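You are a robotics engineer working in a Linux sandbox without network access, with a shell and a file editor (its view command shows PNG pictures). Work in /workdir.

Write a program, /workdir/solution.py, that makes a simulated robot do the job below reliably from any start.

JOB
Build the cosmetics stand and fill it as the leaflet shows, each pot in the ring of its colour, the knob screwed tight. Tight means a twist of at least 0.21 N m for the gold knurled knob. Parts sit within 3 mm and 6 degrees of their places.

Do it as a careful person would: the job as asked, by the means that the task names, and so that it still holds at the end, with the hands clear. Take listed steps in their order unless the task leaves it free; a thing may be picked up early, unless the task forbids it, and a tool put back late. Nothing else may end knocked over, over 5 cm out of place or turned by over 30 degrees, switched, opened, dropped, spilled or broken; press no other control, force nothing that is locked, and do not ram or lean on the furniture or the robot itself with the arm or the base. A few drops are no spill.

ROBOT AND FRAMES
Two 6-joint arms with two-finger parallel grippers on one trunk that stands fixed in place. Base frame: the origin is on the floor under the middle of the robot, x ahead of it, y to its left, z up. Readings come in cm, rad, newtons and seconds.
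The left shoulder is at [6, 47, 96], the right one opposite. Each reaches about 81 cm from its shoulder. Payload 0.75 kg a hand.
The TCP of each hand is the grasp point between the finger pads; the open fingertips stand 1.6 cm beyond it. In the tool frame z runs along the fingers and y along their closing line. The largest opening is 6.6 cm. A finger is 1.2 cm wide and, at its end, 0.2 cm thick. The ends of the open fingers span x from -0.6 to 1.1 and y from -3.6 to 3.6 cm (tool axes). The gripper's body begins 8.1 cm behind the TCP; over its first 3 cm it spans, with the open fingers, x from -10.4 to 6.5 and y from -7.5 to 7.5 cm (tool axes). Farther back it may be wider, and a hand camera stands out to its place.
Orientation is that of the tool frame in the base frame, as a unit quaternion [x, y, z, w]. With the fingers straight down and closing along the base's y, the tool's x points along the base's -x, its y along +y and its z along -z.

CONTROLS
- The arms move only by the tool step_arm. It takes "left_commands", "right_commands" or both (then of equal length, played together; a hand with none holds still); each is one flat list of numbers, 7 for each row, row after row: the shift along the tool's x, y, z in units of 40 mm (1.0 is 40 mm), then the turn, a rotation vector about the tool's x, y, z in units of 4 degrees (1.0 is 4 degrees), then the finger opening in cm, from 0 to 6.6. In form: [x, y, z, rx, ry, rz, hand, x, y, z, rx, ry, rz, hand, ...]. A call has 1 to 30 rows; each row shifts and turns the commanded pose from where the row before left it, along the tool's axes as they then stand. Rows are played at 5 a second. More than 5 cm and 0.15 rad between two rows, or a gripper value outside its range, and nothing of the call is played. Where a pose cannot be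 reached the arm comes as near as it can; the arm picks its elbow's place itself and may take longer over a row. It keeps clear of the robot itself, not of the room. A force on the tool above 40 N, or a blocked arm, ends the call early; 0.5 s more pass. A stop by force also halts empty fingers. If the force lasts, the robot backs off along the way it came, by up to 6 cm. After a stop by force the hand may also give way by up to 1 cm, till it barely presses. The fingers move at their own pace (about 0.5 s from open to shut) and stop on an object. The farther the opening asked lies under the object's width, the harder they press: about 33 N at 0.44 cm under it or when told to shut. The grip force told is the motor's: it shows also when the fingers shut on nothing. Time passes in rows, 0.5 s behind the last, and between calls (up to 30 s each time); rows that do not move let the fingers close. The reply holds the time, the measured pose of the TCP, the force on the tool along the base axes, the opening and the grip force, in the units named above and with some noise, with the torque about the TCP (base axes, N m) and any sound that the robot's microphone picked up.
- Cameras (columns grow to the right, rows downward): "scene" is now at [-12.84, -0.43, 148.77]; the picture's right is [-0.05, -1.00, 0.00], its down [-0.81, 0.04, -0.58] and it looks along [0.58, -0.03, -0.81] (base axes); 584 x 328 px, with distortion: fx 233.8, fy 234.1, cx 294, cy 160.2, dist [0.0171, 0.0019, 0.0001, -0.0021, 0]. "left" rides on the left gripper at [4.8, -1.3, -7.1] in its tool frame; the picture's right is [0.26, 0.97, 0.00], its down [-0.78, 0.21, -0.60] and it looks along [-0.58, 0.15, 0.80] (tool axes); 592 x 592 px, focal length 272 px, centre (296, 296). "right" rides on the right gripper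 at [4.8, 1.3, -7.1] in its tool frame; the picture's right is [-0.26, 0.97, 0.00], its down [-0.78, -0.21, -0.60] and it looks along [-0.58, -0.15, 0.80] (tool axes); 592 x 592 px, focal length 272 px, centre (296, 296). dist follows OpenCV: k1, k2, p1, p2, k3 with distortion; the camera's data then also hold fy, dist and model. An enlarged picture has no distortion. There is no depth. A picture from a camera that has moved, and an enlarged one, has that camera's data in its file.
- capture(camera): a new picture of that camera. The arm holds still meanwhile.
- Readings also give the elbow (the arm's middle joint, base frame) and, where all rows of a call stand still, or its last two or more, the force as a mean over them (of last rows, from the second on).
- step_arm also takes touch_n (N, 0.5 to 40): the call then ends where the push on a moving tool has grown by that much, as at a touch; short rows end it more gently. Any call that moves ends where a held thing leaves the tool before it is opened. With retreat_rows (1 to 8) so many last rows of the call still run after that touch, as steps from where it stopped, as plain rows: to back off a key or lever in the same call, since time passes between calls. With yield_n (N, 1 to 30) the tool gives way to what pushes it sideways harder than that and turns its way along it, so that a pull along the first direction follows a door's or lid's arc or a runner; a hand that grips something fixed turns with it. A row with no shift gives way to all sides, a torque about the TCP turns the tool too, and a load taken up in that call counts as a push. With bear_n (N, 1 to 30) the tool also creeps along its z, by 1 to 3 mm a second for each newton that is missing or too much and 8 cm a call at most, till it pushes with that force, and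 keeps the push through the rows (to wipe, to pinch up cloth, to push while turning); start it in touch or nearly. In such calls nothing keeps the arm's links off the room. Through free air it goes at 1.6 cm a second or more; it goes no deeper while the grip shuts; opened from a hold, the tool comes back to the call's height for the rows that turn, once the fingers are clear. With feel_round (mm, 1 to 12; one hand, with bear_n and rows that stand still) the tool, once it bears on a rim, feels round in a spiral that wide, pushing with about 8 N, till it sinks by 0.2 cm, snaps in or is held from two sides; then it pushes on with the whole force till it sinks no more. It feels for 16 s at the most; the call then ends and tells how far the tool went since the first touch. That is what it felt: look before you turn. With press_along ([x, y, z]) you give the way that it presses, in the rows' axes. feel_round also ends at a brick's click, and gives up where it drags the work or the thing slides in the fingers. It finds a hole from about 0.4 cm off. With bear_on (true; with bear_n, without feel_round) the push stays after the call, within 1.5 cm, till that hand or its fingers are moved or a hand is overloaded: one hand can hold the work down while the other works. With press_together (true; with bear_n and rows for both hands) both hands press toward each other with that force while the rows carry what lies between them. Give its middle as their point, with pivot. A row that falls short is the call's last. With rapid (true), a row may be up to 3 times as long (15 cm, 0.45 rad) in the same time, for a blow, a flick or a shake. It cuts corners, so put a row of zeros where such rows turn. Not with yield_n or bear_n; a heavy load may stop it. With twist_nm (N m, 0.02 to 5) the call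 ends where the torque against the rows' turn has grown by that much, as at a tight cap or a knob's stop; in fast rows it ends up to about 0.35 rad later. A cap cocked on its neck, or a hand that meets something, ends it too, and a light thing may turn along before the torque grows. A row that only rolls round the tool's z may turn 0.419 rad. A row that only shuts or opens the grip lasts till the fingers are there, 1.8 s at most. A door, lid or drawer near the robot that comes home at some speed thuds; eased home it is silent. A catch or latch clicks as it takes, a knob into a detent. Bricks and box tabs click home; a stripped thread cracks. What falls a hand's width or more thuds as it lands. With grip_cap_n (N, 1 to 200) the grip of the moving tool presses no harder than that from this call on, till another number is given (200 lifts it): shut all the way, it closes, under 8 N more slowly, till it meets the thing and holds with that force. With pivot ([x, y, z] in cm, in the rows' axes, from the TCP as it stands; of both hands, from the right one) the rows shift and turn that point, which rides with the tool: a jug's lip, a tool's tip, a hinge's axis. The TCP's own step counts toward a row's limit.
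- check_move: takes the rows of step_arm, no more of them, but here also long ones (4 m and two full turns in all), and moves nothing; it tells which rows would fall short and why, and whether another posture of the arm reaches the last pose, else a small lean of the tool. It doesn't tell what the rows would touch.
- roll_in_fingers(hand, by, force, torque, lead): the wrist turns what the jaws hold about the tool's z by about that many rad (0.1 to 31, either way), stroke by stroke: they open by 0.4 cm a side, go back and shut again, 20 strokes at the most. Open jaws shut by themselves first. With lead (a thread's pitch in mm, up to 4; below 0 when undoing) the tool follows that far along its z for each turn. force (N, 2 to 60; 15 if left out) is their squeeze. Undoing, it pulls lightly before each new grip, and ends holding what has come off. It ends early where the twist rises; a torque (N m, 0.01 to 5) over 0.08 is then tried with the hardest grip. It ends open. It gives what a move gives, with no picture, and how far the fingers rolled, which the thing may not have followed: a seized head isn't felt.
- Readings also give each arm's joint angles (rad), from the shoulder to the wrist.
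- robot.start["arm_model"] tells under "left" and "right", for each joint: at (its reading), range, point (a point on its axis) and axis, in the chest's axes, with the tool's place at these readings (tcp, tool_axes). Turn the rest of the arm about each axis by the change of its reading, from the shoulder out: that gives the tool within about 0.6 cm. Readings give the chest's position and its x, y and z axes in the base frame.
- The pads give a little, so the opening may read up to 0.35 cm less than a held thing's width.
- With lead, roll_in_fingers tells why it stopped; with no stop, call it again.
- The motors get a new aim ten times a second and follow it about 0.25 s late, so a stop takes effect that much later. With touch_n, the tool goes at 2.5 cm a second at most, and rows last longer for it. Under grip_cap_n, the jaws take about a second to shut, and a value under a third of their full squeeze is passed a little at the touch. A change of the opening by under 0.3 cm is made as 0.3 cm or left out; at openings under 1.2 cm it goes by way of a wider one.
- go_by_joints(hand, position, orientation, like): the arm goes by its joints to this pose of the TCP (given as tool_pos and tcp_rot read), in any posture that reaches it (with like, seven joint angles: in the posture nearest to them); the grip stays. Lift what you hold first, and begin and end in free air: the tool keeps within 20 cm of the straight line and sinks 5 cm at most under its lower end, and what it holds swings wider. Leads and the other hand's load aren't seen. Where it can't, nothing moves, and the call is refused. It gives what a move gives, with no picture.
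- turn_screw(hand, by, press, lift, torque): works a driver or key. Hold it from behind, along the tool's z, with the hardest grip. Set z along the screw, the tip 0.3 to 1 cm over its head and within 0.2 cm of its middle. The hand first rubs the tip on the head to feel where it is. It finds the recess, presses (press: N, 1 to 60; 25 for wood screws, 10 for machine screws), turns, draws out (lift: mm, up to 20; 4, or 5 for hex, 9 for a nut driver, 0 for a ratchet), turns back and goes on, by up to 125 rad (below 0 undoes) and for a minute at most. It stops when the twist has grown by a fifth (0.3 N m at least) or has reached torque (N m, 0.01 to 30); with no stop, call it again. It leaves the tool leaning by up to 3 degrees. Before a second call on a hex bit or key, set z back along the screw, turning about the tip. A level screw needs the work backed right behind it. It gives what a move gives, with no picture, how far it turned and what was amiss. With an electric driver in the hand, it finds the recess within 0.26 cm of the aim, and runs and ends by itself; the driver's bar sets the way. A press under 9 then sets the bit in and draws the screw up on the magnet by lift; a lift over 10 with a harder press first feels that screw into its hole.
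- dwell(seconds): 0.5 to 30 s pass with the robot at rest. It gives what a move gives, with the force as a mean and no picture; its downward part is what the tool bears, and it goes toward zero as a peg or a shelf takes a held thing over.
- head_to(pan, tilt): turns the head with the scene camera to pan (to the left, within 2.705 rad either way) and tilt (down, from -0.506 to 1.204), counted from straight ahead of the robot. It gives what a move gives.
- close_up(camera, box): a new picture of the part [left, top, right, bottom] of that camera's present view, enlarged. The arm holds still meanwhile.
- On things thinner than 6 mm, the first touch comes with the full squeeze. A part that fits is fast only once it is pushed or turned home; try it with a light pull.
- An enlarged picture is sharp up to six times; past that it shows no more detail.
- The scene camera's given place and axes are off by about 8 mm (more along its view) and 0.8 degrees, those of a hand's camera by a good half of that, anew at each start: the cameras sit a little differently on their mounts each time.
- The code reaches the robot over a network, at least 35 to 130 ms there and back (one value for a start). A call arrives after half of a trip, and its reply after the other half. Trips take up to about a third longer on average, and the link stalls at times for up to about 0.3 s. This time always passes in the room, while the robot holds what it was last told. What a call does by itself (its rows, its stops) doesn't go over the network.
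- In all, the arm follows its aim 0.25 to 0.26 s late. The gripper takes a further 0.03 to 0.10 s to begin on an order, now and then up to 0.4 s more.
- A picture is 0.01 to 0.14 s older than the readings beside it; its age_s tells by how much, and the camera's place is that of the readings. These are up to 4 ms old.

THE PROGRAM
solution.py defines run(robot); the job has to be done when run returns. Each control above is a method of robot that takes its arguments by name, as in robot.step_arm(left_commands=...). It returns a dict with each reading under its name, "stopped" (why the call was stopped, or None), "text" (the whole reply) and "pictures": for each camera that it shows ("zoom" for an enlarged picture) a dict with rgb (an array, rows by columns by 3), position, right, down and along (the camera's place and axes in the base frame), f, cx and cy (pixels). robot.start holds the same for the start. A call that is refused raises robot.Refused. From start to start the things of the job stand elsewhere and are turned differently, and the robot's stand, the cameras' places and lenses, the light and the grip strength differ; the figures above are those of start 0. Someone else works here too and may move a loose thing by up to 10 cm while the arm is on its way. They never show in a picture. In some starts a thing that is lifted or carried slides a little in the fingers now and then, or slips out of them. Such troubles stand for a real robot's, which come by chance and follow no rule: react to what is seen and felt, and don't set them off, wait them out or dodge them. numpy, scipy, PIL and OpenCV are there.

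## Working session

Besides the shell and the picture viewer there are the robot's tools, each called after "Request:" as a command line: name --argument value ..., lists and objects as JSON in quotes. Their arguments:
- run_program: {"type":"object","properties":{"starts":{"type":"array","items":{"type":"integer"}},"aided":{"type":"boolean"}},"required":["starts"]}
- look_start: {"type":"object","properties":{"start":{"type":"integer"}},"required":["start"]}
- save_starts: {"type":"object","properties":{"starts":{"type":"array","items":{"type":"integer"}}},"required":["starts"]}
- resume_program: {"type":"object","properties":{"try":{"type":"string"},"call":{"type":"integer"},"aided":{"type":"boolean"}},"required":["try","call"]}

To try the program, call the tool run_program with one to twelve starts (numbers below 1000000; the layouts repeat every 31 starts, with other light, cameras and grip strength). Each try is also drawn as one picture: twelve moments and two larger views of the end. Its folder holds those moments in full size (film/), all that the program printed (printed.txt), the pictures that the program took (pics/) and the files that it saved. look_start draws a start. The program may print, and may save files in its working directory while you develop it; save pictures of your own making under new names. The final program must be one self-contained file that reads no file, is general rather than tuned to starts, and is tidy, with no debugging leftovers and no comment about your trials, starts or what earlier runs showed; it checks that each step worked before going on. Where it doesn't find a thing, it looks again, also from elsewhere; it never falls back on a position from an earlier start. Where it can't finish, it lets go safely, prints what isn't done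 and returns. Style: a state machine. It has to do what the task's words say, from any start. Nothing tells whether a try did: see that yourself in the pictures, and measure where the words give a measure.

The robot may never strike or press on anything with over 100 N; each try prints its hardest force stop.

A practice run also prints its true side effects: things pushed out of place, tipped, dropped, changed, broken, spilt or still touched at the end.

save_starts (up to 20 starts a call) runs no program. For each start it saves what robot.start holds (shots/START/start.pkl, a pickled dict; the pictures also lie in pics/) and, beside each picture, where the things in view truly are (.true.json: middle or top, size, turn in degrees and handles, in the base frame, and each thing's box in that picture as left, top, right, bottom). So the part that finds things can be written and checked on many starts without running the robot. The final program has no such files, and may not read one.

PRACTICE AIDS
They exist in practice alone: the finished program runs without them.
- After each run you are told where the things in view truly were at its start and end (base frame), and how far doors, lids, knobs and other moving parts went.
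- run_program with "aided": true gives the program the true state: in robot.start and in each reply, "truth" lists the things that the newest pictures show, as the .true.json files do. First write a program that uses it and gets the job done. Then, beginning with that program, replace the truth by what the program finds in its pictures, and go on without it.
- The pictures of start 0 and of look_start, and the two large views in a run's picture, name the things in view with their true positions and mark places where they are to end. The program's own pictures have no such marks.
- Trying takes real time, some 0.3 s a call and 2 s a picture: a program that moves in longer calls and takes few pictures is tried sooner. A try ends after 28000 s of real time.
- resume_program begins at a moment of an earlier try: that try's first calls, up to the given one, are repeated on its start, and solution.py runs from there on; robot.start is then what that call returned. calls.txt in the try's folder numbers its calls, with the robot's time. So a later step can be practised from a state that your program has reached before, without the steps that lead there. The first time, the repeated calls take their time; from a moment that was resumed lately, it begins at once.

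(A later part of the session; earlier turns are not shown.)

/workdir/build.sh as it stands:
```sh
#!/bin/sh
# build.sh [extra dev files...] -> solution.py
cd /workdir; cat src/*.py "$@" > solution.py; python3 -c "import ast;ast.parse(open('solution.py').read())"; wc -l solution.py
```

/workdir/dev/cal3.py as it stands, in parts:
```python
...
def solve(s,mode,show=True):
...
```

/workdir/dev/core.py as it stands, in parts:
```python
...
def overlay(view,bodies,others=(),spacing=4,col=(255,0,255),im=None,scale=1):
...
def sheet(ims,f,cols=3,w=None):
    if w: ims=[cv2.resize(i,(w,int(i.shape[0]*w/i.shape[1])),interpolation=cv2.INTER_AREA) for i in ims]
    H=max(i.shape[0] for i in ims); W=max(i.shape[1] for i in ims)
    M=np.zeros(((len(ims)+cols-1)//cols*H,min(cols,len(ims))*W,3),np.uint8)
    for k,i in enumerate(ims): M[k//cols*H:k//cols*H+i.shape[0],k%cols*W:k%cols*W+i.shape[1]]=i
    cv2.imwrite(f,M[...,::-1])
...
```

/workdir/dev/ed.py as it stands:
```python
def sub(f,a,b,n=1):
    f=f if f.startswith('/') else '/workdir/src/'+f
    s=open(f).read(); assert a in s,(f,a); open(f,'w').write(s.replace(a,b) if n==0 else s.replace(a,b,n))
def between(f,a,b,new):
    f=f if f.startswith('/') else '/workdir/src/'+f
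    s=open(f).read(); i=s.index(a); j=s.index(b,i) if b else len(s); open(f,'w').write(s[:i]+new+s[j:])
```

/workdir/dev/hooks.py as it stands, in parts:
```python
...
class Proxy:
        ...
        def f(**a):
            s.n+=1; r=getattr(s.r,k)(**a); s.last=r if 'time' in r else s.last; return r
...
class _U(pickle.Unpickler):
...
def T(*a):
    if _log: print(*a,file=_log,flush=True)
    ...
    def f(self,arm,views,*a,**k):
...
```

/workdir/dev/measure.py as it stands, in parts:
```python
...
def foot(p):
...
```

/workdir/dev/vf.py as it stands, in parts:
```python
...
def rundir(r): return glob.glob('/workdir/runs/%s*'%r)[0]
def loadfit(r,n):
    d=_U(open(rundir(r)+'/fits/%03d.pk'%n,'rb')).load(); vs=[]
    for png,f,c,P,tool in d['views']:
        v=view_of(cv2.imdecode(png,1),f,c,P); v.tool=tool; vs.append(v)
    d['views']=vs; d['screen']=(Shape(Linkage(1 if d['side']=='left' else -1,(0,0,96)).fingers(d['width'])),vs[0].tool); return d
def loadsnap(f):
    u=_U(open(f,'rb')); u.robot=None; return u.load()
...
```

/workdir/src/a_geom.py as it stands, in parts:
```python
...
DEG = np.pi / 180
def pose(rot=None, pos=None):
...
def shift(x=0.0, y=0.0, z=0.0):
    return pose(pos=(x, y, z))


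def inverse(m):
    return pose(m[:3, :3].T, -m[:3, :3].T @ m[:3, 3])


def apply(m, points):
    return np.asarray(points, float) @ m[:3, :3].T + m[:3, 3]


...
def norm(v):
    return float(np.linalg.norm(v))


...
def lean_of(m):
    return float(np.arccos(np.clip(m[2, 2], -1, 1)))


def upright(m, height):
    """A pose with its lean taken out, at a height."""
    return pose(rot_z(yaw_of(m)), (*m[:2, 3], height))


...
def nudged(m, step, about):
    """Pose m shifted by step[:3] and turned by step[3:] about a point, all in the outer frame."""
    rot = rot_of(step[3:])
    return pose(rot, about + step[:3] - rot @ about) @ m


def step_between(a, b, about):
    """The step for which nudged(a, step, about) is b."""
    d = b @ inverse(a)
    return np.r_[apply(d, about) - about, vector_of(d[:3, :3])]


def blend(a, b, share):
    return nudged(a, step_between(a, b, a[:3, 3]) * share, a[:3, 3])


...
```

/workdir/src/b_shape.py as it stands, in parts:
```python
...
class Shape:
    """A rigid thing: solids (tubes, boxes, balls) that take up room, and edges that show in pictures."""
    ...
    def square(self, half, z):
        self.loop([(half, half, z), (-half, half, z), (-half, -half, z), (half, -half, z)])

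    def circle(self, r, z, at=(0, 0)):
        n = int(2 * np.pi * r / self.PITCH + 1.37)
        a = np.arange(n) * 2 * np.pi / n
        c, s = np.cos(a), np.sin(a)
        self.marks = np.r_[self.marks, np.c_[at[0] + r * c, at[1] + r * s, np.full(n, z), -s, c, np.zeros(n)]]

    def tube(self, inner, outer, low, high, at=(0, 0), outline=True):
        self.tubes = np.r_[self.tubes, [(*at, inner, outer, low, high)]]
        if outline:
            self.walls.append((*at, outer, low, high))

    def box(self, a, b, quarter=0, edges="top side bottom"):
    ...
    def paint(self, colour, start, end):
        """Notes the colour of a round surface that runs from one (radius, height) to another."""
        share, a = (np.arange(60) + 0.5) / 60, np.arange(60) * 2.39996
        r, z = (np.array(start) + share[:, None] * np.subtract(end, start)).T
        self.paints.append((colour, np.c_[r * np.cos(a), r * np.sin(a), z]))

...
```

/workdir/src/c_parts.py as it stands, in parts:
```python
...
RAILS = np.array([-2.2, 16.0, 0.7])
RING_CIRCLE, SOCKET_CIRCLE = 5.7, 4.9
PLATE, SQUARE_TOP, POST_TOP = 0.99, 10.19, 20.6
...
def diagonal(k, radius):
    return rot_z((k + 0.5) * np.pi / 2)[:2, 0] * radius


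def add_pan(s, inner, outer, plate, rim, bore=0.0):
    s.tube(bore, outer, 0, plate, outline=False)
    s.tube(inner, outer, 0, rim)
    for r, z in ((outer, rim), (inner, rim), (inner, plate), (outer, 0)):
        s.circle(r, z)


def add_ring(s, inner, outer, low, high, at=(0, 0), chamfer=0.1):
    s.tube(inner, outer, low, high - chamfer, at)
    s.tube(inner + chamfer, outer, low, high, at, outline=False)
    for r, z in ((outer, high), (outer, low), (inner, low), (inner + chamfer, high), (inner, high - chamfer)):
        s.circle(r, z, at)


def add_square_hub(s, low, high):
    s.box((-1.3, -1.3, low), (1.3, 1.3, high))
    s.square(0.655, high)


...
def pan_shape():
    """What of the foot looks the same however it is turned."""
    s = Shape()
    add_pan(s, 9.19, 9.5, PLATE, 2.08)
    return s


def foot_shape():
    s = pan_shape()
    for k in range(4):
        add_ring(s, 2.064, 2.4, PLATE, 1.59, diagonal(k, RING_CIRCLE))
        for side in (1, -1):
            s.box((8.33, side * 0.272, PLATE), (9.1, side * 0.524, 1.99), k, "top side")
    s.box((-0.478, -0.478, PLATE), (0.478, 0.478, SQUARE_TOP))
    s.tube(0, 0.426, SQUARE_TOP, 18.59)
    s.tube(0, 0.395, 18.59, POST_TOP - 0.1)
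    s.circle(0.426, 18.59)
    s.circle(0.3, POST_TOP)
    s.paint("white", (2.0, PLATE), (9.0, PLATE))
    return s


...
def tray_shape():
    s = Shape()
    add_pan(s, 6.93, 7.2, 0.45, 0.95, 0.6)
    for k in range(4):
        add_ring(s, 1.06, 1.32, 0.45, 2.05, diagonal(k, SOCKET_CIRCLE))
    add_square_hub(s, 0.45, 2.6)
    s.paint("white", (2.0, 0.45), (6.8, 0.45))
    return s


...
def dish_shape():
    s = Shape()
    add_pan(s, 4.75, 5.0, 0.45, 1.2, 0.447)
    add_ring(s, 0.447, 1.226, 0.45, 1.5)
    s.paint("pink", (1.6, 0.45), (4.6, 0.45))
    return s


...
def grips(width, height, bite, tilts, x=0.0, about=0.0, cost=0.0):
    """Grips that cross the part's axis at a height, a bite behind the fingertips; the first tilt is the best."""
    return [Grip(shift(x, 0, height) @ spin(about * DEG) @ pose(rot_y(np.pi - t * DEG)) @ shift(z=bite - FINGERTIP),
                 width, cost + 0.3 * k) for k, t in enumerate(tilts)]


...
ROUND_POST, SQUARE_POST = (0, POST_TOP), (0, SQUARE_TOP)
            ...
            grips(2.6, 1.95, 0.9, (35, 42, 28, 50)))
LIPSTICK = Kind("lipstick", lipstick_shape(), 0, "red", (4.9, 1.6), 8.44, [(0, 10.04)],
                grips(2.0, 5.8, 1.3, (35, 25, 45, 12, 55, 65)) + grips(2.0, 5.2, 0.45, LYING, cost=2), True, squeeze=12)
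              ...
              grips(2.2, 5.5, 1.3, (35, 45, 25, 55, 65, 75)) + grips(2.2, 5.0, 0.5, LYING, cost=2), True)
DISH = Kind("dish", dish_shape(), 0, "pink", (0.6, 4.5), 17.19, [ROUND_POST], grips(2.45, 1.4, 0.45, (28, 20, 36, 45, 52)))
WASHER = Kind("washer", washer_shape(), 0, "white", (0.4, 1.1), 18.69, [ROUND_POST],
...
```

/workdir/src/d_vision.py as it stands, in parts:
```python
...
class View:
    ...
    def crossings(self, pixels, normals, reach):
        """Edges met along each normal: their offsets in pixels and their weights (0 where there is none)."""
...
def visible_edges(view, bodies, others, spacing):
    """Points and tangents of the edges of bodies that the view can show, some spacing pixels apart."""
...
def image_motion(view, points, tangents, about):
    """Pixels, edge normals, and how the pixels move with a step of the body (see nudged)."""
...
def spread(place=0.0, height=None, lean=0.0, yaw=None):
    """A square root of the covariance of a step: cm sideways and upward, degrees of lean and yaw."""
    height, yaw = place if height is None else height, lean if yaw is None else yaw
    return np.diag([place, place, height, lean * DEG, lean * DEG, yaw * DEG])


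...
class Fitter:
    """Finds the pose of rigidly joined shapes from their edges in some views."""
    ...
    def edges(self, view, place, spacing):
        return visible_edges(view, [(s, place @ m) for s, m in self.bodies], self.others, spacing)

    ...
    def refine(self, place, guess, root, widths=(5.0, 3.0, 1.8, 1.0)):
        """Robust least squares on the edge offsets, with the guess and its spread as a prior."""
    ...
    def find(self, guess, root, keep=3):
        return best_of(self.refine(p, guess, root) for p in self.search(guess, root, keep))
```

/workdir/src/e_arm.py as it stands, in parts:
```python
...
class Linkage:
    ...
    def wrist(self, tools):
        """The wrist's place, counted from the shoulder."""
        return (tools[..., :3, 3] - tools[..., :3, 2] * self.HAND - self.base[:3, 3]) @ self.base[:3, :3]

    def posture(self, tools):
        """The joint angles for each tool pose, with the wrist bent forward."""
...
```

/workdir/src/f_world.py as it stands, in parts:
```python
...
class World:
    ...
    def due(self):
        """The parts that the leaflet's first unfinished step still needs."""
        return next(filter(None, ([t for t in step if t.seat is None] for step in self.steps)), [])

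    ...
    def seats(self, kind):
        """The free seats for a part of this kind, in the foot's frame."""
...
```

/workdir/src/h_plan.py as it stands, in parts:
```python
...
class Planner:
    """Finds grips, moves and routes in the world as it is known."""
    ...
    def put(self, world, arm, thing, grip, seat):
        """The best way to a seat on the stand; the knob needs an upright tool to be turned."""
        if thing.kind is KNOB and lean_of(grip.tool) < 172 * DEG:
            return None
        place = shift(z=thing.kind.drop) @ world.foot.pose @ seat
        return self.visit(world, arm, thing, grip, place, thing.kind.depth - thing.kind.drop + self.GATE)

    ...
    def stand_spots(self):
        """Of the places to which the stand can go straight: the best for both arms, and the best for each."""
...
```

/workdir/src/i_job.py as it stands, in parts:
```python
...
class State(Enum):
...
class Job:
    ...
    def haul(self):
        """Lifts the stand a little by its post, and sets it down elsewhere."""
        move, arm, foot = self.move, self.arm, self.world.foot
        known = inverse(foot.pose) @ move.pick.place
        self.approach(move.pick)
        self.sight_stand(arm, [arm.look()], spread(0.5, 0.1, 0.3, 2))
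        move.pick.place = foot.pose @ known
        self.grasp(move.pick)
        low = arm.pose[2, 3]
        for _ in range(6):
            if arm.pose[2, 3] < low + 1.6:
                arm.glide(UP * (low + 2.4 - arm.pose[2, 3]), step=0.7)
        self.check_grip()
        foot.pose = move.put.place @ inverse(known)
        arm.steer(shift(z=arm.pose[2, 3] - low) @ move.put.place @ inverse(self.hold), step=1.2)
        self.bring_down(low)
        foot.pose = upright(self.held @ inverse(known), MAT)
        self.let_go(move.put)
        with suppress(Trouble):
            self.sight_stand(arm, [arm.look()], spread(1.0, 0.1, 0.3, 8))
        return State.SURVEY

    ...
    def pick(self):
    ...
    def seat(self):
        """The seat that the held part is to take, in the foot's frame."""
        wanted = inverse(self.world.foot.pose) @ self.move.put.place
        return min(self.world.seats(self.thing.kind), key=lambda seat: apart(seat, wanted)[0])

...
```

View /workdir/v/a.png

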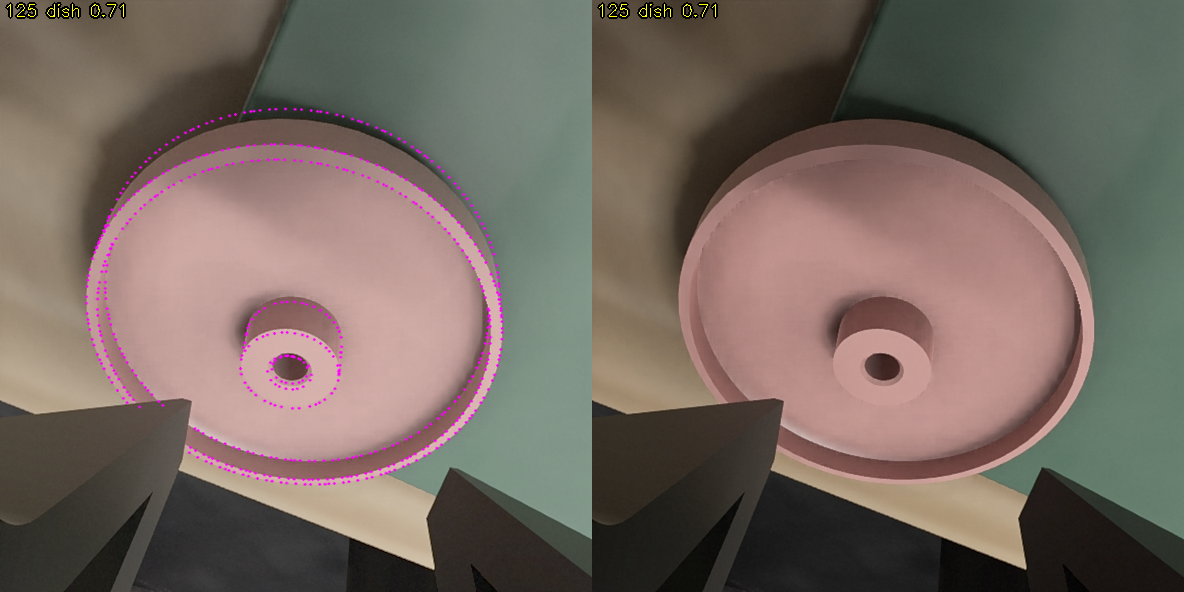

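```bash
cd /workdir/dev && cat > dims.py <<'E'
from vf import *
def fitdims(make,p0,data,root,sig=0.1,iters=(4,2.5,1.5,1,1),free=None):
    """data: list of (views,others,guess). Gauss-Newton on shape parameters via edge point motion."""
    p=np.array(p0,float); poses=[g for _,_,g in data]; n=len(p); k=root.shape[1]
    for width in iters:
        rows=[];rhs=[];ws=[]
        sh=make(*p); dsh=[make(*(p+0.004*np.eye(n)[i])) for i in range(n)]
        for j,(views,others,g) in enumerate(data):
            for v in views:
                P=poses[j]; pts,tan=visible_edges(v,[(sh,P)],others,4)
                if not len(pts): continue
                pix,nor,mot=image_motion(v,pts,tan,P[:3,3]); o,w=v.crossings(pix,nor,int(2*width+2))
                pull=w/(1+(o/width)**2)**2; b=pull.argmax(1); ii=np.arange(len(b))
                J=np.zeros((len(pts),n+k*len(data))); Jp=(mot*nor[...,None]).sum(1); J[:,n+k*j:n+k*j+k]=Jp@root
                eye=apply(inverse(P),v.eye); loc=apply(inverse(P),pts); tl=tan@P[:3,:3]
                from scipy.spatial import cKDTree
                for i in range(n):
                    E=dsh[i].edges(eye); _,ix=cKDTree(np.c_[E[:,:3],0.2*np.abs(E[:,3:])]).query(np.c_[loc,0.2*np.abs(tl)]); d=E[ix,:3]-loc; t=(E[ix,3:]+tl)/2; t/=np.linalg.norm(t,axis=1,keepdims=True)+1e-9
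                    d-=t*(d*t).sum(1,keepdims=True); J[:,i]=(Jp[:,:3]*(d@P[:3,:3].T)).sum(1)/0.004*sig
                rows.append(J); rhs.append(o[ii,b]); ws.append(pull[ii,b]/(2.5*width)**2)
        J=np.concatenate(rows); r=np.concatenate(rhs); w=np.concatenate(ws)
        z0=np.r_[(p-p0)/sig,np.concatenate([np.linalg.lstsq(root,step_between(g,P,g[:3,3]),rcond=None)[0] for (_,_,g),P in zip(data,poses)])]
        A=J.T@(J*w[:,None])+np.eye(J.shape[1]); dz=np.linalg.solve(A,J.T@(w*r)-z0)
        p=p+dz[:n]*sig; poses=[nudged(P,root@dz[n+k*j:n+k*j+k],P[:3,3]) for j,P in enumerate(poses)]
    print('p',p.round(3),'sd',(np.sqrt(np.diag(np.linalg.inv(A)))[:n]*sig).round(3))
    return p,poses
E
cat > d1.py <<'E'
from dims import *
def make(inner,outer,plate,rim,hub,top,bore):
    s=Shape(); add_pan(s,inner,outer,plate,rim,bore); add_ring(s,bore,hub,plate,top); return s
D=[loadfit('021',n) for n in (125,126,128,129)]
best=None
for R in (5.2,5.3,5.4,5.5):
  for rim in (1.0,1.2):
    sh=make(R-.27,R,.45,rim,1.3,1.6,.47); fs=[Fitter(d['views'],[(sh,np.eye(4))],d['others']+[d['screen']]).find(shift(39.2,36.4,75),spread(.5,.03,.2,0)) for d in D]
    m=np.mean([f.match for f in fs]); print(R,rim,round(m,2),fs[0].pose[:3,3].round(2))
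    if not best or m>best[0]: best=(m,R,rim,fs)
m,R,rim,fs=best
p,poses=fitdims(make,[R-.27,R,.45,rim,1.3,1.6,.47],[(d['views'],d['others']+[d['screen']],f.pose) for d,f in zip(D,fs)],spread(.3,.01,.2,0.01),iters=(8,6,4,3,2,1.5,1,1))
print([P[:3,3].round(2) for P in poses]); sh=make(*p)
print([round(Fitter(d['views'],[(sh,np.eye(4))],d['others']+[d['screen']]).refine(P,P,spread(.1,.1,.2,0)).match,2) for d,P in zip(D,poses)])
sheet([overlay(d['views'][0],[(sh,P)],[d['screen']],7) for d,P in list(zip(D,poses))[::3]],'/workdir/v/a.png',2)
E
python d1.py
```

```text
5.2 1.0 0.37 [39.68 36.01 74.99]
5.2 1.2 0.44 [39.77 36.04 75.03]
5.3 1.0 0.43 [39.55 36.   75.03]
5.3 1.2 0.45 [39.67 36.02 74.98]
5.4 1.0 0.43 [39.5  35.91 74.98]
5.4 1.2 0.66 [39.59 35.96 75.03]
5.5 1.0 0.63 [39.38 35.88 75.  ]
5.5 1.2 0.63 [39.43 35.9  74.87]
p [5.106 5.368 0.485 1.285 1.322 1.494 0.472] sd [0.006 0.007 0.014 0.011 0.006 0.012 0.007]
[array([39.66, 35.99, 75.03]), array([39.47, 36.07, 75.02]), array([39.02, 36.26, 75.03]), array([38.65, 36.47, 75.06])]
[0.8, 0.82, 0.79, 0.79]
```

View /workdir/v/a.png

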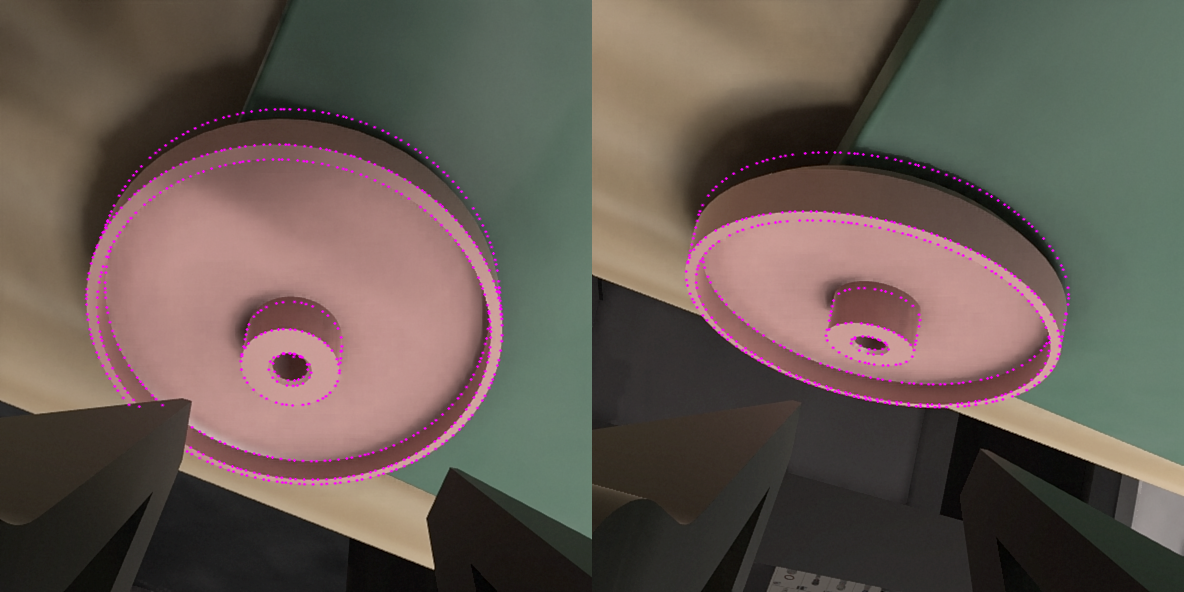

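```bash
cd /workdir/dev && cat > d1.py <<'E'
from dims import *
def make(inner,outer,plate,rim,hub,top,bore,low):
    s=Shape(); s.tube(bore,outer-.35,0,plate,outline=False); s.tube(inner,outer,low,rim)
    for r,z in((outer,rim),(inner,rim),(inner,plate),(outer,low)): s.circle(r,z)
    add_ring(s,bore,hub,plate,top); return s
D=[loadfit('021',n) for n in (125,126,128,129)]
p0=[5.11,5.38,.42,1.28,1.32,1.5,.47,.38]; sh=make(*p0)
fs=[Fitter(d['views'],[(sh,np.eye(4))],d['others']+[d['screen']]).find(shift(39.2,36.4,75),spread(.5,.03,.2,0)) for d in D]
p,poses=fitdims(make,p0,[(d['views'],d['others']+[d['screen']],f.pose) for d,f in zip(D,fs)],spread(.3,.01,.2,0.01),iters=(8,6,4,3,2,1.5,1,1))
print([P[:3,3].round(2) for P in poses]); sh=make(*p)
print([round(Fitter(d['views'],[(sh,np.eye(4))],d['others']+[d['screen']]).refine(P,P,spread(.1,.1,.2,0)).match,2) for d,P in zip(D,poses)])
sheet([overlay(d['views'][0],[(sh,P)],[d['screen']],9) for d,P in list(zip(D,poses))[::3]],'/workdir/v/a.png',2)
E
python d1.py; grep -E "fit.* (tray|spacer)" ../runs/021_start0/trace.txt | cut -c1-100 | head -30
```

```text
p [5.108 5.372 0.492 1.295 1.322 1.501 0.472 0.38 ] sd [0.013 0.014 0.03  0.028 0.006 0.027 0.007 0.03 ]
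[array([39.65, 35.99, 75.01]), array([39.46, 36.07, 75.  ]), array([39.01, 36.26, 75.01]), array([38.71, 36.49, 75.09])]
[0.89, 0.91, 0.88, 0.9]
   fit044 tray m0.68 n1348 moved [0.09, -0.01, 0.12] [-0.0, 0.0, 0.1] doubt mm [0.06, 0.06, 0.09]
   fit045 tray m0.67 n1949 moved [-0.15, 0.26, -0.0] [0.6, 0.4, -0.3] doubt mm [0.04, 0.05, 0.05]
   fit047 tray m0.68 n1951 moved [0.0, 0.0, -0.01] [-0.0, -0.0, 0.0] doubt mm [0.04, 0.05, 0.05]
   fit049 tray m0.67 n1949 moved [-0.0, 0.0, 0.01] [0.1, 0.0, 0.0] doubt mm [0.04, 0.05, 0.05]
   fit051 tray m0.66 n1904 moved [0.0, -0.0, -0.0] [-0.1, -0.0, 0.0] doubt mm [0.04, 0.05, 0.06]
   fit054 tray m0.66 n2386 moved [0.01, -0.06, 0.02] [-0.1, -0.0, -1.0] doubt mm [0.04, 0.05, 0.06]
   fit055 tray m0.66 n2383 moved [-0.03, 0.02, 0.06] [-0.1, -0.1, -0.9] doubt mm [0.04, 0.05, 0.06]
   fit059 tray m0.63 n1548 moved [0.0, 0.0, -0.0] [0.0, -0.0, -0.2] doubt mm [0.05, 0.05, 0.0]
   fit062 tray m0.64 n1568 moved [0.0, 0.0, -0.0] [0.0, 0.0, -0.1] doubt mm [0.05, 0.05, 0.0]
   fit065 tray m0.64 n1539 moved [-0.0, 0.0, 0.0] [0.0, 0.0, 0.1] doubt mm [0.04, 0.05, 0.0]
   fit072 tray m0.62 n1509 moved [0.01, 0.0, 0.0] [-0.0, 0.0, -0.0] doubt mm [0.06, 0.05, 0.0]
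   fit075 tray m0.61 n1562 moved [0.0, 0.0, 0.0] [0.0, -0.0, 0.2] doubt mm [0.05, 0.04, 0.0]
   fit078 tray m0.60 n1583 moved [0.0, 0.0, 0.0] [-0.0, -0.0, 0.1] doubt mm [0.05, 0.04, 0.0]
   fit081 tray m0.62 n1511 moved [-0.0, 0.0, 0.0] [0.0, -0.0, 0.0] doubt mm [0.05, 0.03, 0.0]
   fit088 tray m0.62 n1231 moved [0.01, 0.02, 0.0] [0.0, -0.0, -0.3] doubt mm [0.05, 0.07, 0.0]
   fit091 tray m0.63 n1222 moved [-0.01, -0.01, 0.0] [0.0, 0.0, 0.5] doubt mm [0.04, 0.06, 0.0]
   fit094 tray m0.63 n1220 moved [-0.0, -0.01, 0.0] [-0.0, 0.0, 0.1] doubt mm [0.04, 0.06, 0.0]
   fit097 tray m0.66 n1225 moved [-0.01, -0.0, -0.0] [-0.0, -0.0, -0.1] doubt mm [0.04, 0.05, 0.0]
   fit105 tray m0.73 n892 moved [-0.0, 0.0, 0.0] [0.0, -0.0, -0.0] doubt mm [0.07, 0.08, 0.0]
   fit108 tray m0.64 n1037 moved [-0.01, 0.0, -0.0] [0.0, -0.0, -0.2] doubt mm [0.07, 0.05, 0.0]
   fit111 tray m0.61 n1099 moved [0.04, 0.0, 0.0] [0.0, 0.0, -0.2] doubt mm [0.08, 0.04, 0.0]
   fit115 spacer m0.96 n265 moved [-0.01, -0.0, 0.02] [-0.1, 0.0, -0.0] doubt mm [0.28, 0.13, 0.3]
   fit116 spacer m0.91 n380 moved [0.02, -0.02, -0.01] [0.2, 0.0, 0.0] doubt mm [0.13, 0.11, 0.07]
   fit118 spacer m0.91 n380 moved [0.0, 0.0, -0.0] [-0.0, 0.0, -0.0] doubt mm [0.13, 0.11, 0.07]
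   fit120 spacer m0.90 n380 moved [0.0, 0.0, 0.0] [0.0, -0.0, 0.0] doubt mm [0.14, 0.12, 0.07]
   fit123 spacer m0.97 n288 moved [0.12, 0.04, -0.12] [0.1, 0.1, -0.0] doubt mm [0.28, 0.26, 0.22]
   fit124 spacer m0.97 n285 moved [0.04, 0.03, -0.07] [0.0, -0.1, -0.0] doubt mm [0.25, 0.23, 0.19]
```

View /workdir/v/a.png

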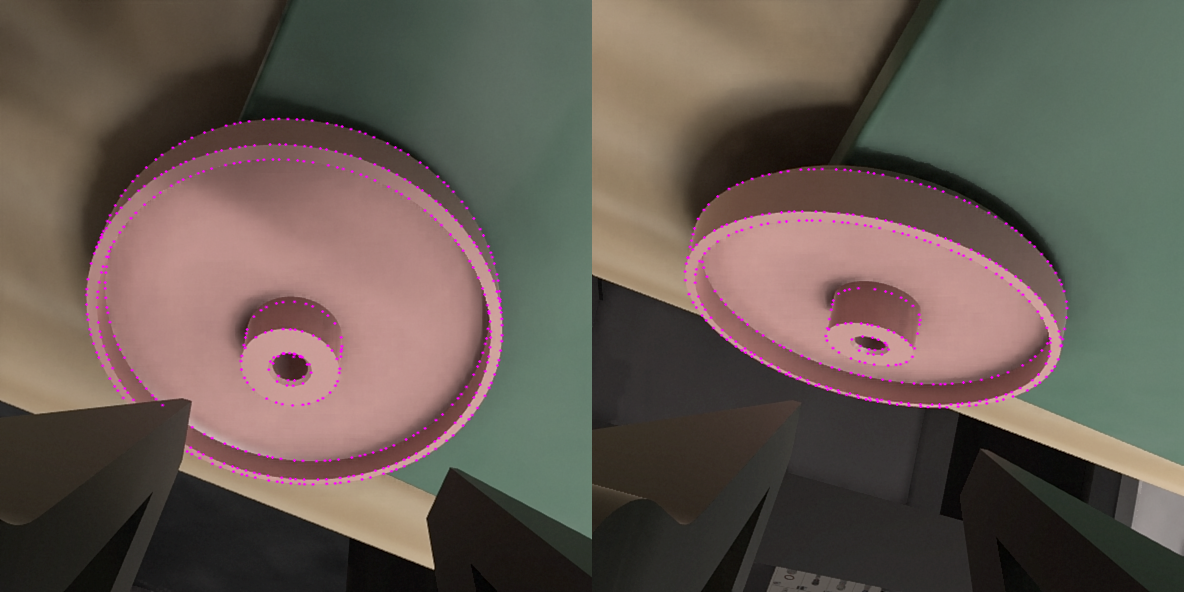

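```bash
cd /workdir/dev && cat > d2.py <<'E'
from dims import *
def make(inner,outer,plate,rim,low,si,so,stop,sbase,circ,hub,htop,hbase,hole):
    s=Shape(); s.tube(.6,outer-.35,0,min(plate,sbase,hbase)-.01,outline=False); s.tube(inner,outer,low,rim)
    for r,z in((outer,rim),(inner,rim),(inner,plate),(outer,low)): s.circle(r,z)
    for k in range(4): add_ring(s,si,so,sbase,stop,diagonal(k,circ))
    s.box((-hub,-hub,hbase),(hub,hub,htop)); s.square(hole,htop); return s
D=[loadfit('021',n) for n in (44,54,59,88,105)]
for low,rim,pl in((.38,.95,.45),(0.02,.95,.45),(.3,1.1,.4)):
    p0=[6.93,7.2,pl,rim,low,1.06,1.32,2.05,pl,4.9,1.3,2.6,pl,.655]; sh=make(*p0)
    G=[upright(d['pose'],d['before'][2,3]) for d in D]
    p,poses=fitdims(make,p0,[(d['views'],d['others']+[d['screen']],g) for d,g in zip(D,G)],spread(.2,.01,.2,1),iters=(8,6,4,3,2,1.5,1,1))
    sh=make(*p); print([round(Fitter(d['views'],[(sh,np.eye(4))],d['others']+[d['screen']]).refine(P,P,spread(.1,.1,.2,0)).match,2) for d,P in zip(D,poses)],[round(P[2,3]-g[2,3],2) for P,g in zip(poses,G)])
    if low==.38: sheet([overlay(d['views'][-1],[(sh,P)],d['others']+[d['screen']],9) for d,P in list(zip(D,poses))[:2]],'/workdir/v/a.png',2)
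E
python d2.py
cat > d1b.py <<'E'
from dims import *
def make(inner,outer,plate,rim,hub,top,bore,low,hb):
    s=Shape(); s.tube(bore,outer-.35,0,hb-.01,outline=False); s.tube(inner,outer,low,rim)
    for r,z in((outer,rim),(inner,rim),(inner,plate),(outer,low)): s.circle(r,z)
    add_ring(s,bore,hub,hb,top); return s
D=[loadfit('021',n) for n in (125,126,128,129)]
p0=[5.11,5.38,.49,1.29,1.32,1.5,.47,.38,.3]; sh=make(*p0)
fs=[Fitter(d['views'],[(sh,np.eye(4))],d['others']+[d['screen']]).find(shift(39.2,36.4,75),spread(.5,.03,.2,0)) for d in D]
p,poses=fitdims(make,p0,[(d['views'],d['others']+[d['screen']],f.pose) for d,f in zip(D,fs)],spread(.3,.01,.2,0.01),iters=(4,3,2,1.5,1,1))
E
python d1b.py
```

```text
p [6.925 7.189 0.512 1.    0.201 1.041 1.344 2.098 0.503 4.989 1.299 2.594 0.503 0.649] sd [0.018 0.019 0.031 0.03  0.033 0.004 0.004 0.027 0.031 0.013 0.005 0.026 0.033 0.006]
[0.91, 0.91, 0.89, 0.85, 0.95] [np.float64(0.04), np.float64(-0.01), np.float64(-0.02), np.float64(-0.01), np.float64(-0.0)]
p [6.946 7.209 0.478 0.967 0.161 1.044 1.348 2.068 0.468 5.004 1.303 2.566 0.468 0.651] sd [0.018 0.019 0.031 0.03  0.033 0.004 0.004 0.027 0.031 0.013 0.005 0.026 0.033 0.006]
[0.9, 0.91, 0.9, 0.85, 0.95] [np.float64(0.04), np.float64(-0.01), np.float64(-0.02), np.float64(-0.01), np.float64(-0.0)]
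p [6.93  7.193 0.503 0.993 0.192 1.041 1.344 2.091 0.495 4.992 1.3   2.588 0.493 0.649] sd [0.018 0.019 0.031 0.03  0.033 0.004 0.004 0.027 0.031 0.013 0.005 0.026 0.033 0.006]
[0.9, 0.9, 0.89, 0.85, 0.95] [np.float64(0.04), np.float64(-0.01), np.float64(-0.02), np.float64(-0.01), np.float64(-0.0)]
p [5.106 5.371 0.506 1.307 1.32  1.513 0.472 0.393 0.305] sd [0.013 0.013 0.029 0.026 0.006 0.026 0.007 0.029 0.031]
```

View /workdir/v/a.png

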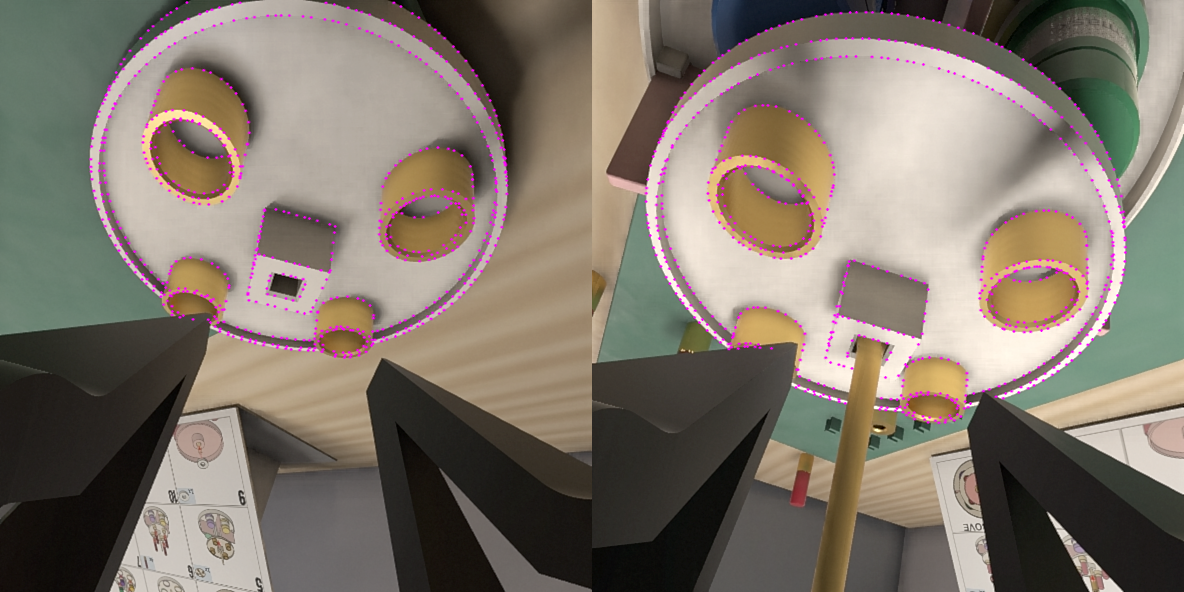

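```bash
cd /workdir/dev && cat > d3.py <<'E'
from dims import *
def make(inner,outer,plate,rim,low,ri,ro,rt,circ,l0,l1,li,lo,lt):
    s=Shape(); s.tube(0,outer-.35,0,plate-.01,outline=False); s.tube(inner,outer,low,rim)
    for r,z in((outer,rim),(inner,rim),(inner,plate),(outer,low)): s.circle(r,z)
    for k in range(4):
        add_ring(s,ri,ro,plate,rt,diagonal(k,circ))
        for side in (1,-1): s.box((l0,side*li,plate),(l1,side*lo,lt),k,'top side')
    s.box((-0.478, -0.478, PLATE), (0.478, 0.478, SQUARE_TOP)); s.tube(0, 0.426, SQUARE_TOP, 18.59)
    return s
import re
ns=[int(l[6:9]) for l in open(rundir('017')+'/trace.txt') if re.match(r'   fit\d+ foot',l)][::4]
D=[loadfit('017',n) for n in ns]; print(ns)
for low in (0.02,.3):
    p0=[9.19,9.5,.99,2.08,low,2.064,2.4,1.59,5.7,8.33,9.1,.272,.524,1.99]
    data=[(d['views'],d['others']+[d['screen']]+[(s,d['pose']@m) for s,m in d['bodies'][1:]],d['pose']) for d in D]
    p,poses=fitdims(make,p0,data,spread(.2,.03,.2,1),iters=(6,4,3,2,1.5,1,1))
    sh=make(*p); print([round(Fitter(v,[(sh,np.eye(4))],o).refine(P,P,spread(.1,.1,.2,0)).match,2) for (v,o,_),P in zip(data,poses)],[round(d['match'],2) for d in D])
E
python d3.py
python - <<'E'
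from ed import *
between('c_parts.py','def add_pan','def add_ring','''def add_pan(s, inner, outer, plate, rim, under=0.0, bore=0.0):
    s.tube(bore, outer - under, 0, plate, outline=False)
    s.tube(inner, outer, under, rim)
    for r, z in ((outer, rim), (inner, rim), (inner, plate), (outer, under)):
        s.circle(r, z)


''')
between('c_parts.py','    add_pan(s, 6.93','    return s','''    add_pan(s, 6.93, 7.2, 0.5, 1.0, 0.2, 0.6)
    for k in range(4):
        add_ring(s, 1.04, 1.345, 0.5, 2.1, diagonal(k, SOCKET_CIRCLE))
    add_square_hub(s, 0.5, 2.6)
    s.paint("white", (2.0, 0.5), (6.8, 0.5))
''')
sub('c_parts.py','SOCKET_CIRCLE = 5.7, 4.9','SOCKET_CIRCLE = 5.7, 5.0')
between('c_parts.py','    add_pan(s, 4.75','    return s','''    add_pan(s, 5.1, 5.37, 0.3, 1.3, 0.39, 0.47)
    add_ring(s, 0.47, 1.32, 0.3, 1.5)
    s.paint("pink", (1.7, 0.5), (4.9, 0.5))
''')
sub('c_parts.py','''    s.tube(bore, outer - under, 0, plate, outline=False)
    s.tube(inner, outer, under, rim)
    for r, z in ((outer, rim), (inner, rim), (inner, plate), (outer, under)):''','''    s.tube(bore, outer - under, 0, plate, outline=False)
    s.tube(inner, outer, under, rim)
    for r, z in ((outer, rim), (inner, rim), (inner, max(plate, 0.5)), (outer, under)):''')
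sub('c_parts.py','"red", (4.9, 1.6), 8.44, [(0, 10.04)]','"red", (4.9, 1.6), 8.49, [(0, 10.09)]')
sub('c_parts.py','(0.6, 4.5), 17.19, [ROUND_POST], grips(2.45, 1.4, 0.45, (28, 20, 36, 45, 52)))','(0.6, 4.8), 17.19, [ROUND_POST],\n            grips(2.64, 1.2, 0.5, (28, 20, 36, 45, 52)))')
E
cat > p5.py <<'E'
from vf import *
d=loadsnap(rundir('021')+'/snap/0783_CHOOSE.pk'); W=d['world']; A=d['arms']; P=Planner(W,A)
th=W.due()[0]; th.pose=shift(39.65,36,75)
for g in th.kind.grips:
    v=P.pick(A[0],th,g); u=P.put(W,A[0],th,g,W.seats(DISH)[0]); print(round(180-lean_of(g.tool)/DEG),v and (round(v.cost,1),v.opening,v.back.round(1)),u and round(u.cost,1))
E
python p5.py
```

```text
[3, 10, 20, 29, 36, 44, 53, 64]
p [9.207 9.517 0.968 2.064 0.255 2.065 2.402 1.562 5.712 8.333 9.13  0.255 0.542 1.937] sd [0.021 0.022 0.022 0.02  0.025 0.005 0.006 0.021 0.013 0.02  0.022 0.007 0.007 0.021]
[0.0, 0.9, 0.89, 0.83, 0.87, 0.82, 0.9, 0.88] [0.94, 0.89, 0.81, 0.78, 0.81, 0.77, 0.79, 0.85]
p [9.193 9.503 0.984 2.079 0.274 2.062 2.399 1.577 5.704 8.321 9.117 0.254 0.541 1.951] sd [0.021 0.022 0.022 0.02  0.025 0.005 0.006 0.021 0.013 0.02  0.022 0.007 0.007 0.021]
[0.0, 0.9, 0.88, 0.84, 0.87, 0.83, 0.9, 0.88] [0.94, 0.89, 0.81, 0.78, 0.81, 0.77, 0.79, 0.85]
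28 (np.float64(3.1), 4.24, array([3.2, 0.9, 6.2])) 2.7
20 (np.float64(2.8), 4.24, array([-2.3, -0.6,  6.6])) None
36 None None
45 None None
52 None None
```

```bash
cd /workdir/dev && python - <<'E'
from ed import *
sub('c_parts.py','grips(2.64, 1.2, 0.5,','grips(2.64, 1.3, 0.45,')
sub('c_parts.py','add_pan(s, 9.19, 9.5, PLATE, 2.08)','add_pan(s, 9.2, 9.5, PLATE, 2.08, 0.28)')
sub('c_parts.py','s.box((8.33, side * 0.272, PLATE), (9.1, side * 0.524, 1.99)','s.box((8.32, side * 0.255, PLATE), (9.12, side * 0.54, 1.96)')
E
python p5.py; cat > p6.py <<'E'
from vf import *
for f in sorted(glob.glob(rundir('021')+'/snap/*HAUL.pk')+glob.glob(rundir('020')+'/snap/*HAUL.pk')):
    m=loadsnap(f)['move']; a=m.pick.arm; print(f[-22:])
    for s in np.linspace(0,1,4):
        t=shift(z=2)@blend(m.pick.tool,m.put.tool,s); print('  ',round(norm(a.wrist(t)),1),a.posture(t).round(2))
E
python p6.py
```

```text
28 (np.float64(2.6), 4.24, array([3.2, 0.9, 6.2])) 2.1
20 (np.float64(2.2), 4.24, array([-2.3, -0.6,  6.6])) None
36 (np.float64(2.7), 4.24, array([4. , 1.1, 5.7])) 1.9
45 (np.float64(2.9), 4.24, array([4.8, 1.3, 4.9])) 2.0
52 (np.float64(2.9), 4.24, array([ 2.8, -4.8,  4.3])) 2.8
art0/snap/0402_HAUL.pk
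   58.5 [ 0.73  0.8   0.73  0.49  1.41 -1.21]
   54.1 [ 0.81  0.58  1.13  0.29  0.98 -0.59]
   53.3 [ 0.93  0.55  1.19 -0.15  0.91  0.31]
   56.5 [ 1.03  0.69  0.94 -0.45  1.23  1.05]
art0/snap/0473_HAUL.pk
   56.3 [ 0.76  0.68  0.96  0.44  1.2  -1.01]
   53.5 [ 0.85  0.55  1.18  0.19  0.92 -0.38]
   53.5 [ 0.95  0.55  1.17 -0.2   0.92  0.4 ]
   56.4 [ 1.03  0.68  0.95 -0.44  1.21  1.02]
art0/snap/0693_HAUL.pk
   53.9 [ 0.94  0.57  1.15 -0.16  0.92  0.33]
   52.6 [ 0.89  0.52  1.24 -0.02  0.86  0.05]
   51.7 [ 0.84  0.48  1.29  0.13  0.85 -0.24]
   51.2 [ 0.79  0.47  1.32  0.27  0.88 -0.53]
```

```bash
cd /workdir/dev && python - <<'E'
from ed import *
sub('i_job.py','@ inverse(self.hold), step=1.2)','@ inverse(self.hold), step=0.8)')
E
ls ../runs/021_start0/snap | tail -22 | head -8; cat > opt.py <<'E'
def _patch(job):
    W=job.world
    for t in W.parts:
        if t.kind is DISH: t.pose=None
        if t.kind is LIPSTICK: t.seat[2,3]=8.49
OPT=dict(resume='/workdir/runs/021_start0/snap/0776_SURVEY.pk',patch=_patch,stop=lambda j,s: s is State.SCREW or j.setbacks>2)
E
cd ..; ./build.sh dev/hooks.py
```

```text
0772_RELEASE.pk
0776_SURVEY.pk
0783_CHOOSE.pk
0783_PICK.pk
0790_RECOVER.pk
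0794_SURVEY.pk
0801_CHOOSE.pk
0801_PICK.pk
2364 solution.py
```

Request:
resume_program --try "021_start0" --call 776

```text
start 0: the program ran to its end; ended at 1163 s after 66 calls; force stops 1, the hardest at 40 N; side effects: none; picture: runs/022_start0/film.png
truly, at the start (base frame, cm): cream stand foot middle [53.0, 0.8, 85.3], turned -90.0 degrees; grooved cream column middle [33.5, -10.9, 77.5], turned -56.0 degrees; small green pot middle [42.1, -43.9, 76.1], turned -174.0 degrees; pink divider middle [60.0, -14.2, 78.0], turned 0.0 degrees; red lipstick middle [34.4, -23.0, 77.6], turned -51.0 degrees; small blue pot middle [39.8, -32.1, 77.1], turned -166.0 degrees; pink divider middle [60.0, -18.2, 78.0], turned 0.0 degrees; red lipstick middle [53.4, -21.6, 78.6], turned 158.0 degrees; small yellow pot middle [37.0, 1.3, 77.1], turned 24.0 degrees; pink divider middle [60.0, -22.2, 78.0], turned 0.0 degrees; red lipstick middle [62.3, -41.4, 77.6], turned 100.0 degrees; small purple pot middle [50.0, -28.5, 77.1], turned -101.0 degrees; pink divider middle [60.0, -26.2, 78.0], turned 0.0 degrees; red lipstick middle [42.0, -21.3, 78.6], turned -35.0 degrees; cream lipstick tray middle [64.0, 33.4, 76.3], turned 35.0 degrees; gold spacer middle [53.3, -11.7, 78.3], turned -80.0 degrees
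truly, at the end (base frame, cm): cream stand foot middle [44.4, -1.0, 85.3], turned 34.0 degrees; grooved cream column middle [44.4, -1.0, 79.5], turned -150.0 degrees; small green pot middle [45.5, 4.7, 78.1], turned -62.0 degrees; pink divider middle [41.4, 3.6, 79.0], turned -55.0 degrees; red lipstick middle [45.4, 3.9, 87.1], turned 55.0 degrees; small blue pot middle [38.8, 0.1, 78.1], turned -102.0 degrees; pink divider middle [39.8, -3.9, 79.0], turned 35.0 degrees; red lipstick middle [49.3, -1.9, 87.1], turned -48.0 degrees; small yellow pot middle [43.3, -6.5, 78.1], turned 162.0 degrees; pink divider middle [47.3, -5.4, 79.0], turned 125.0 degrees; red lipstick middle [39.6, 0.0, 87.1], turned 179.0 degrees; pink divider middle [48.8, 1.9, 79.0], turned -145.0 degrees; red lipstick middle [43.5, -5.9, 87.1], turned 134.0 degrees; cream lipstick tray middle [44.4, -1.0, 84.3], turned 34.0 degrees; pink top dish middle [44.4, -0.9, 93.0], turned -151.0 degrees; white knob washer middle [49.5, 16.8, 75.9], turned -90.0 degrees
choose: there is no way to move the washer
choose: there is no way to move the washer
choose: there is no way to move the washer
not done: 1 x washer, 1 x knob
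```

```bash
cd /workdir; cut -c1-165 runs/022_start0/trace.txt
```

```text
resumed /workdir/runs/021_start0/snap/0776_SURVEY.pk time 1085.3
SURVEY c776 t1085 real654 
CHOOSE c783 t1088 real660 
PICK c783 t1088 real662 dish l28 cost 4.7 from [39.8, 36.1, 75.0] lean 0
   fit001 dish m0.93 n758 moved [-0.17, -0.11, -0.0] [0.3, -0.3, -0.0] doubt mm [0.08, 0.07, 0.12]
   settle True rounds 2 miss [-0.11, -0.03, 0.02] [-0.2, 0.3, -0.2]
   glide c788 [-1.12, -0.71, -2.67] got [-1.11, -0.62, -2.7] F [2.0, 2.0, 4.0] w 4.22 
   glide c789 [-0.21, -0.21, -0.41] got [-0.2, -0.2, -0.36] F [2.0, 0.0, 3.0] w 4.22 
   grip 0.0 -> 2.48 32.7 tool moved [-0.03, -0.03, -0.05]
   glide c791 [0.0, 0.0, 5.0] got [-0.63, -0.12, 3.84] F [0.0, 0.0, -8.0] w 2.48 rel goal [-13.83, -34.74, -13.53] [-1.1, -1.9, -0.0]
CARRY c791 t1107 real677 
INSERT c792 t1112 real682 
   fit002 dish m0.85 n1257 moved [-0.08, 0.11, 0.15] [0.3, -0.0, 0.0] doubt mm [0.03, 0.03, 0.05]
   fit003 foot m0.80 n522 moved [0.09, -0.17, -0.04] [0.0, 0.0, 1.7] doubt mm [0.21, 0.19, 0.24]
   settle True rounds 4 miss [0.04, -0.05, -0.04] [-0.0, -0.4, -0.0]
   fit004 dish m0.88 n1238 moved [0.0, -0.0, 0.0] [0.0, 0.0, 0.0] doubt mm [0.03, 0.03, 0.05]
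   fit005 foot m0.81 n493 moved [0.01, -0.0, -0.01] [0.0, -0.0, -0.0] doubt mm [0.21, 0.18, 0.22]
   settle True rounds 3 miss [0.05, -0.03, 0.02] [0.0, -0.0, -0.0]
   fit006 dish m0.83 n1245 moved [0.0, -0.0, 0.0] [0.0, -0.0, -0.0] doubt mm [0.03, 0.03, 0.05]
   fit007 foot m0.80 n498 moved [-0.01, 0.0, -0.0] [0.0, -0.0, -0.0] doubt mm [0.21, 0.18, 0.22]
   glide c806 [0.0, 0.0, -1.34] got [-0.01, 0.12, -1.21] F [1.0, -2.0, 4.0] w 2.48 rel goal [-0.01, 0.07, 2.89] [0.0, -0.0, 0.0]
   fit008 dish m0.86 n1241 moved [-0.0, 0.0, 0.0] [0.0, 0.0, 0.0] doubt mm [0.03, 0.03, 0.05]
   fit009 foot m0.79 n548 moved [-0.03, 0.0, 0.04] [0.0, 0.2, -0.3] doubt mm [0.21, 0.18, 0.2]
   glide c809 [-0.03, 0.01, -2.38] got [-0.08, 0.13, -2.29] F [2.0, -2.0, 4.0] w 2.48 rel goal [-0.11, 0.03, 0.54] [0.2, -0.3, -0.0]
   glide c810 [0.0, 0.0, -0.59] got [0.01, 0.02, -0.48] F [1.0, -2.0, 4.0] w 2.48 rel goal [-0.11, 0.05, 0.06] [0.3, -0.4, 0.0]
RELEASE c810 t1134 real713 
   grip 4.24 -> 4.28 0.1 tool moved [0.01, 0.05, -0.05]
   glide c812 [-1.88, 2.69, 6.89] got [-1.87, 2.14, 5.27] F [10.0, -11.0, -1.0] w 4.28 
   fit010 foot m0.77 n1204 moved [-0.03, 0.02, -0.02] [0.1, 0.1, -0.1] doubt mm [0.15, 0.13, 0.16]
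   fit011 dish m0.91 n1259 moved [0.03, 0.02, -0.08] [-0.2, -0.2, -0.0] doubt mm [0.05, 0.05, 0.09]
   fit012 dish m0.90 n1245 moved [0.02, 0.03, -0.06] [-0.3, -0.2, -0.0] doubt mm [0.05, 0.05, 0.08]
SURVEY c814 t1138 real723 
CHOOSE c821 t1143 real729 
  TROUBLE there is no way to move the washer
RECOVER c821 t1143 real731 
SURVEY c823 t1149 real733 
SEARCH c829 t1149 real737 
CHOOSE c831 t1152 real740 
  TROUBLE there is no way to move the washer
RECOVER c831 t1152 real742 
SURVEY c833 t1157 real744 
SEARCH c840 t1159 real748 
CHOOSE c842 t1162 real750 
  TROUBLE there is no way to move the washer
RECOVER c842 t1162 real752 
END c842 t1162 real752
```

```bash
cd /workdir/dev && cat > p5.py <<'E'
from vf import *
d=loadsnap(rundir('022')+'/snap/0821_CHOOSE.pk'); W=d['world']; A=d['arms']; P=Planner(W,A)
for th in W.loose:
  print(th.kind.name,th.pose[:3,3].round(2),(inverse(W.mat)@th.pose)[:3,3].round(2))
  for g in th.kind.grips:
   for a in A:
    v=P.pick(a,th,g); u=P.put(W,a,th,g,W.seats(th.kind)[0]); print(a.side,round(180-lean_of(g.tool)/DEG),v and (round(v.cost,1),v.opening,v.back.round(1)),u and round(u.cost,1), round(norm(a.wrist(W.foot.pose@W.seats(th.kind)[0]@shift(z=4)@g.tool)),1))
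print(P.stand_spots())
E
python p5.py; ls ../runs/022_start0/pics | grep -v zoom | grep png
```

```text
washer [49.56 16.51 75.7 ] [-1.95 15.97  0.7 ]
left 20 None None 72.7
right 20 None 2.7 62.5
left 10 None None 69.6
right 10 None None 63.4
left 30 None None 75.5
right 30 None None 61.6
knob [38.05 10.19 75.  ] [-13.53   9.79   0.  ]
left 0 (np.float64(1.1), 4.5, array([ 0., -0.,  7.])) None 66.7
right 0 None None 64.7
left 30 (np.float64(1.0), 4.5, array([-0.9,  3.4,  6.1])) None 75.7
right 30 None None 62.1
left 42 (np.float64(1.2), 4.5, array([3.3, 3.4, 5.2])) None 78.4
right 42 (np.float64(2.3), 3.7, array([-4. , -2.4,  5.2])) None 61.1
left 52 (np.float64(1.3), 4.5, array([3.9, 3.9, 4.3])) None 80.2
right 52 (np.float64(2.5), 3.7, array([-4.7, -2.8,  4.3])) None 60.3
[array([44.23017529, -1.02599311, 75.        ]), array([44.23017529, -1.02599311, 75.        ]), array([ 44.43916196, -17.52466956,  75.        ])]
851_left.png
858_left.png
863_left.png
866_left.png
872_left.png
890_left.png
901_left.png
```

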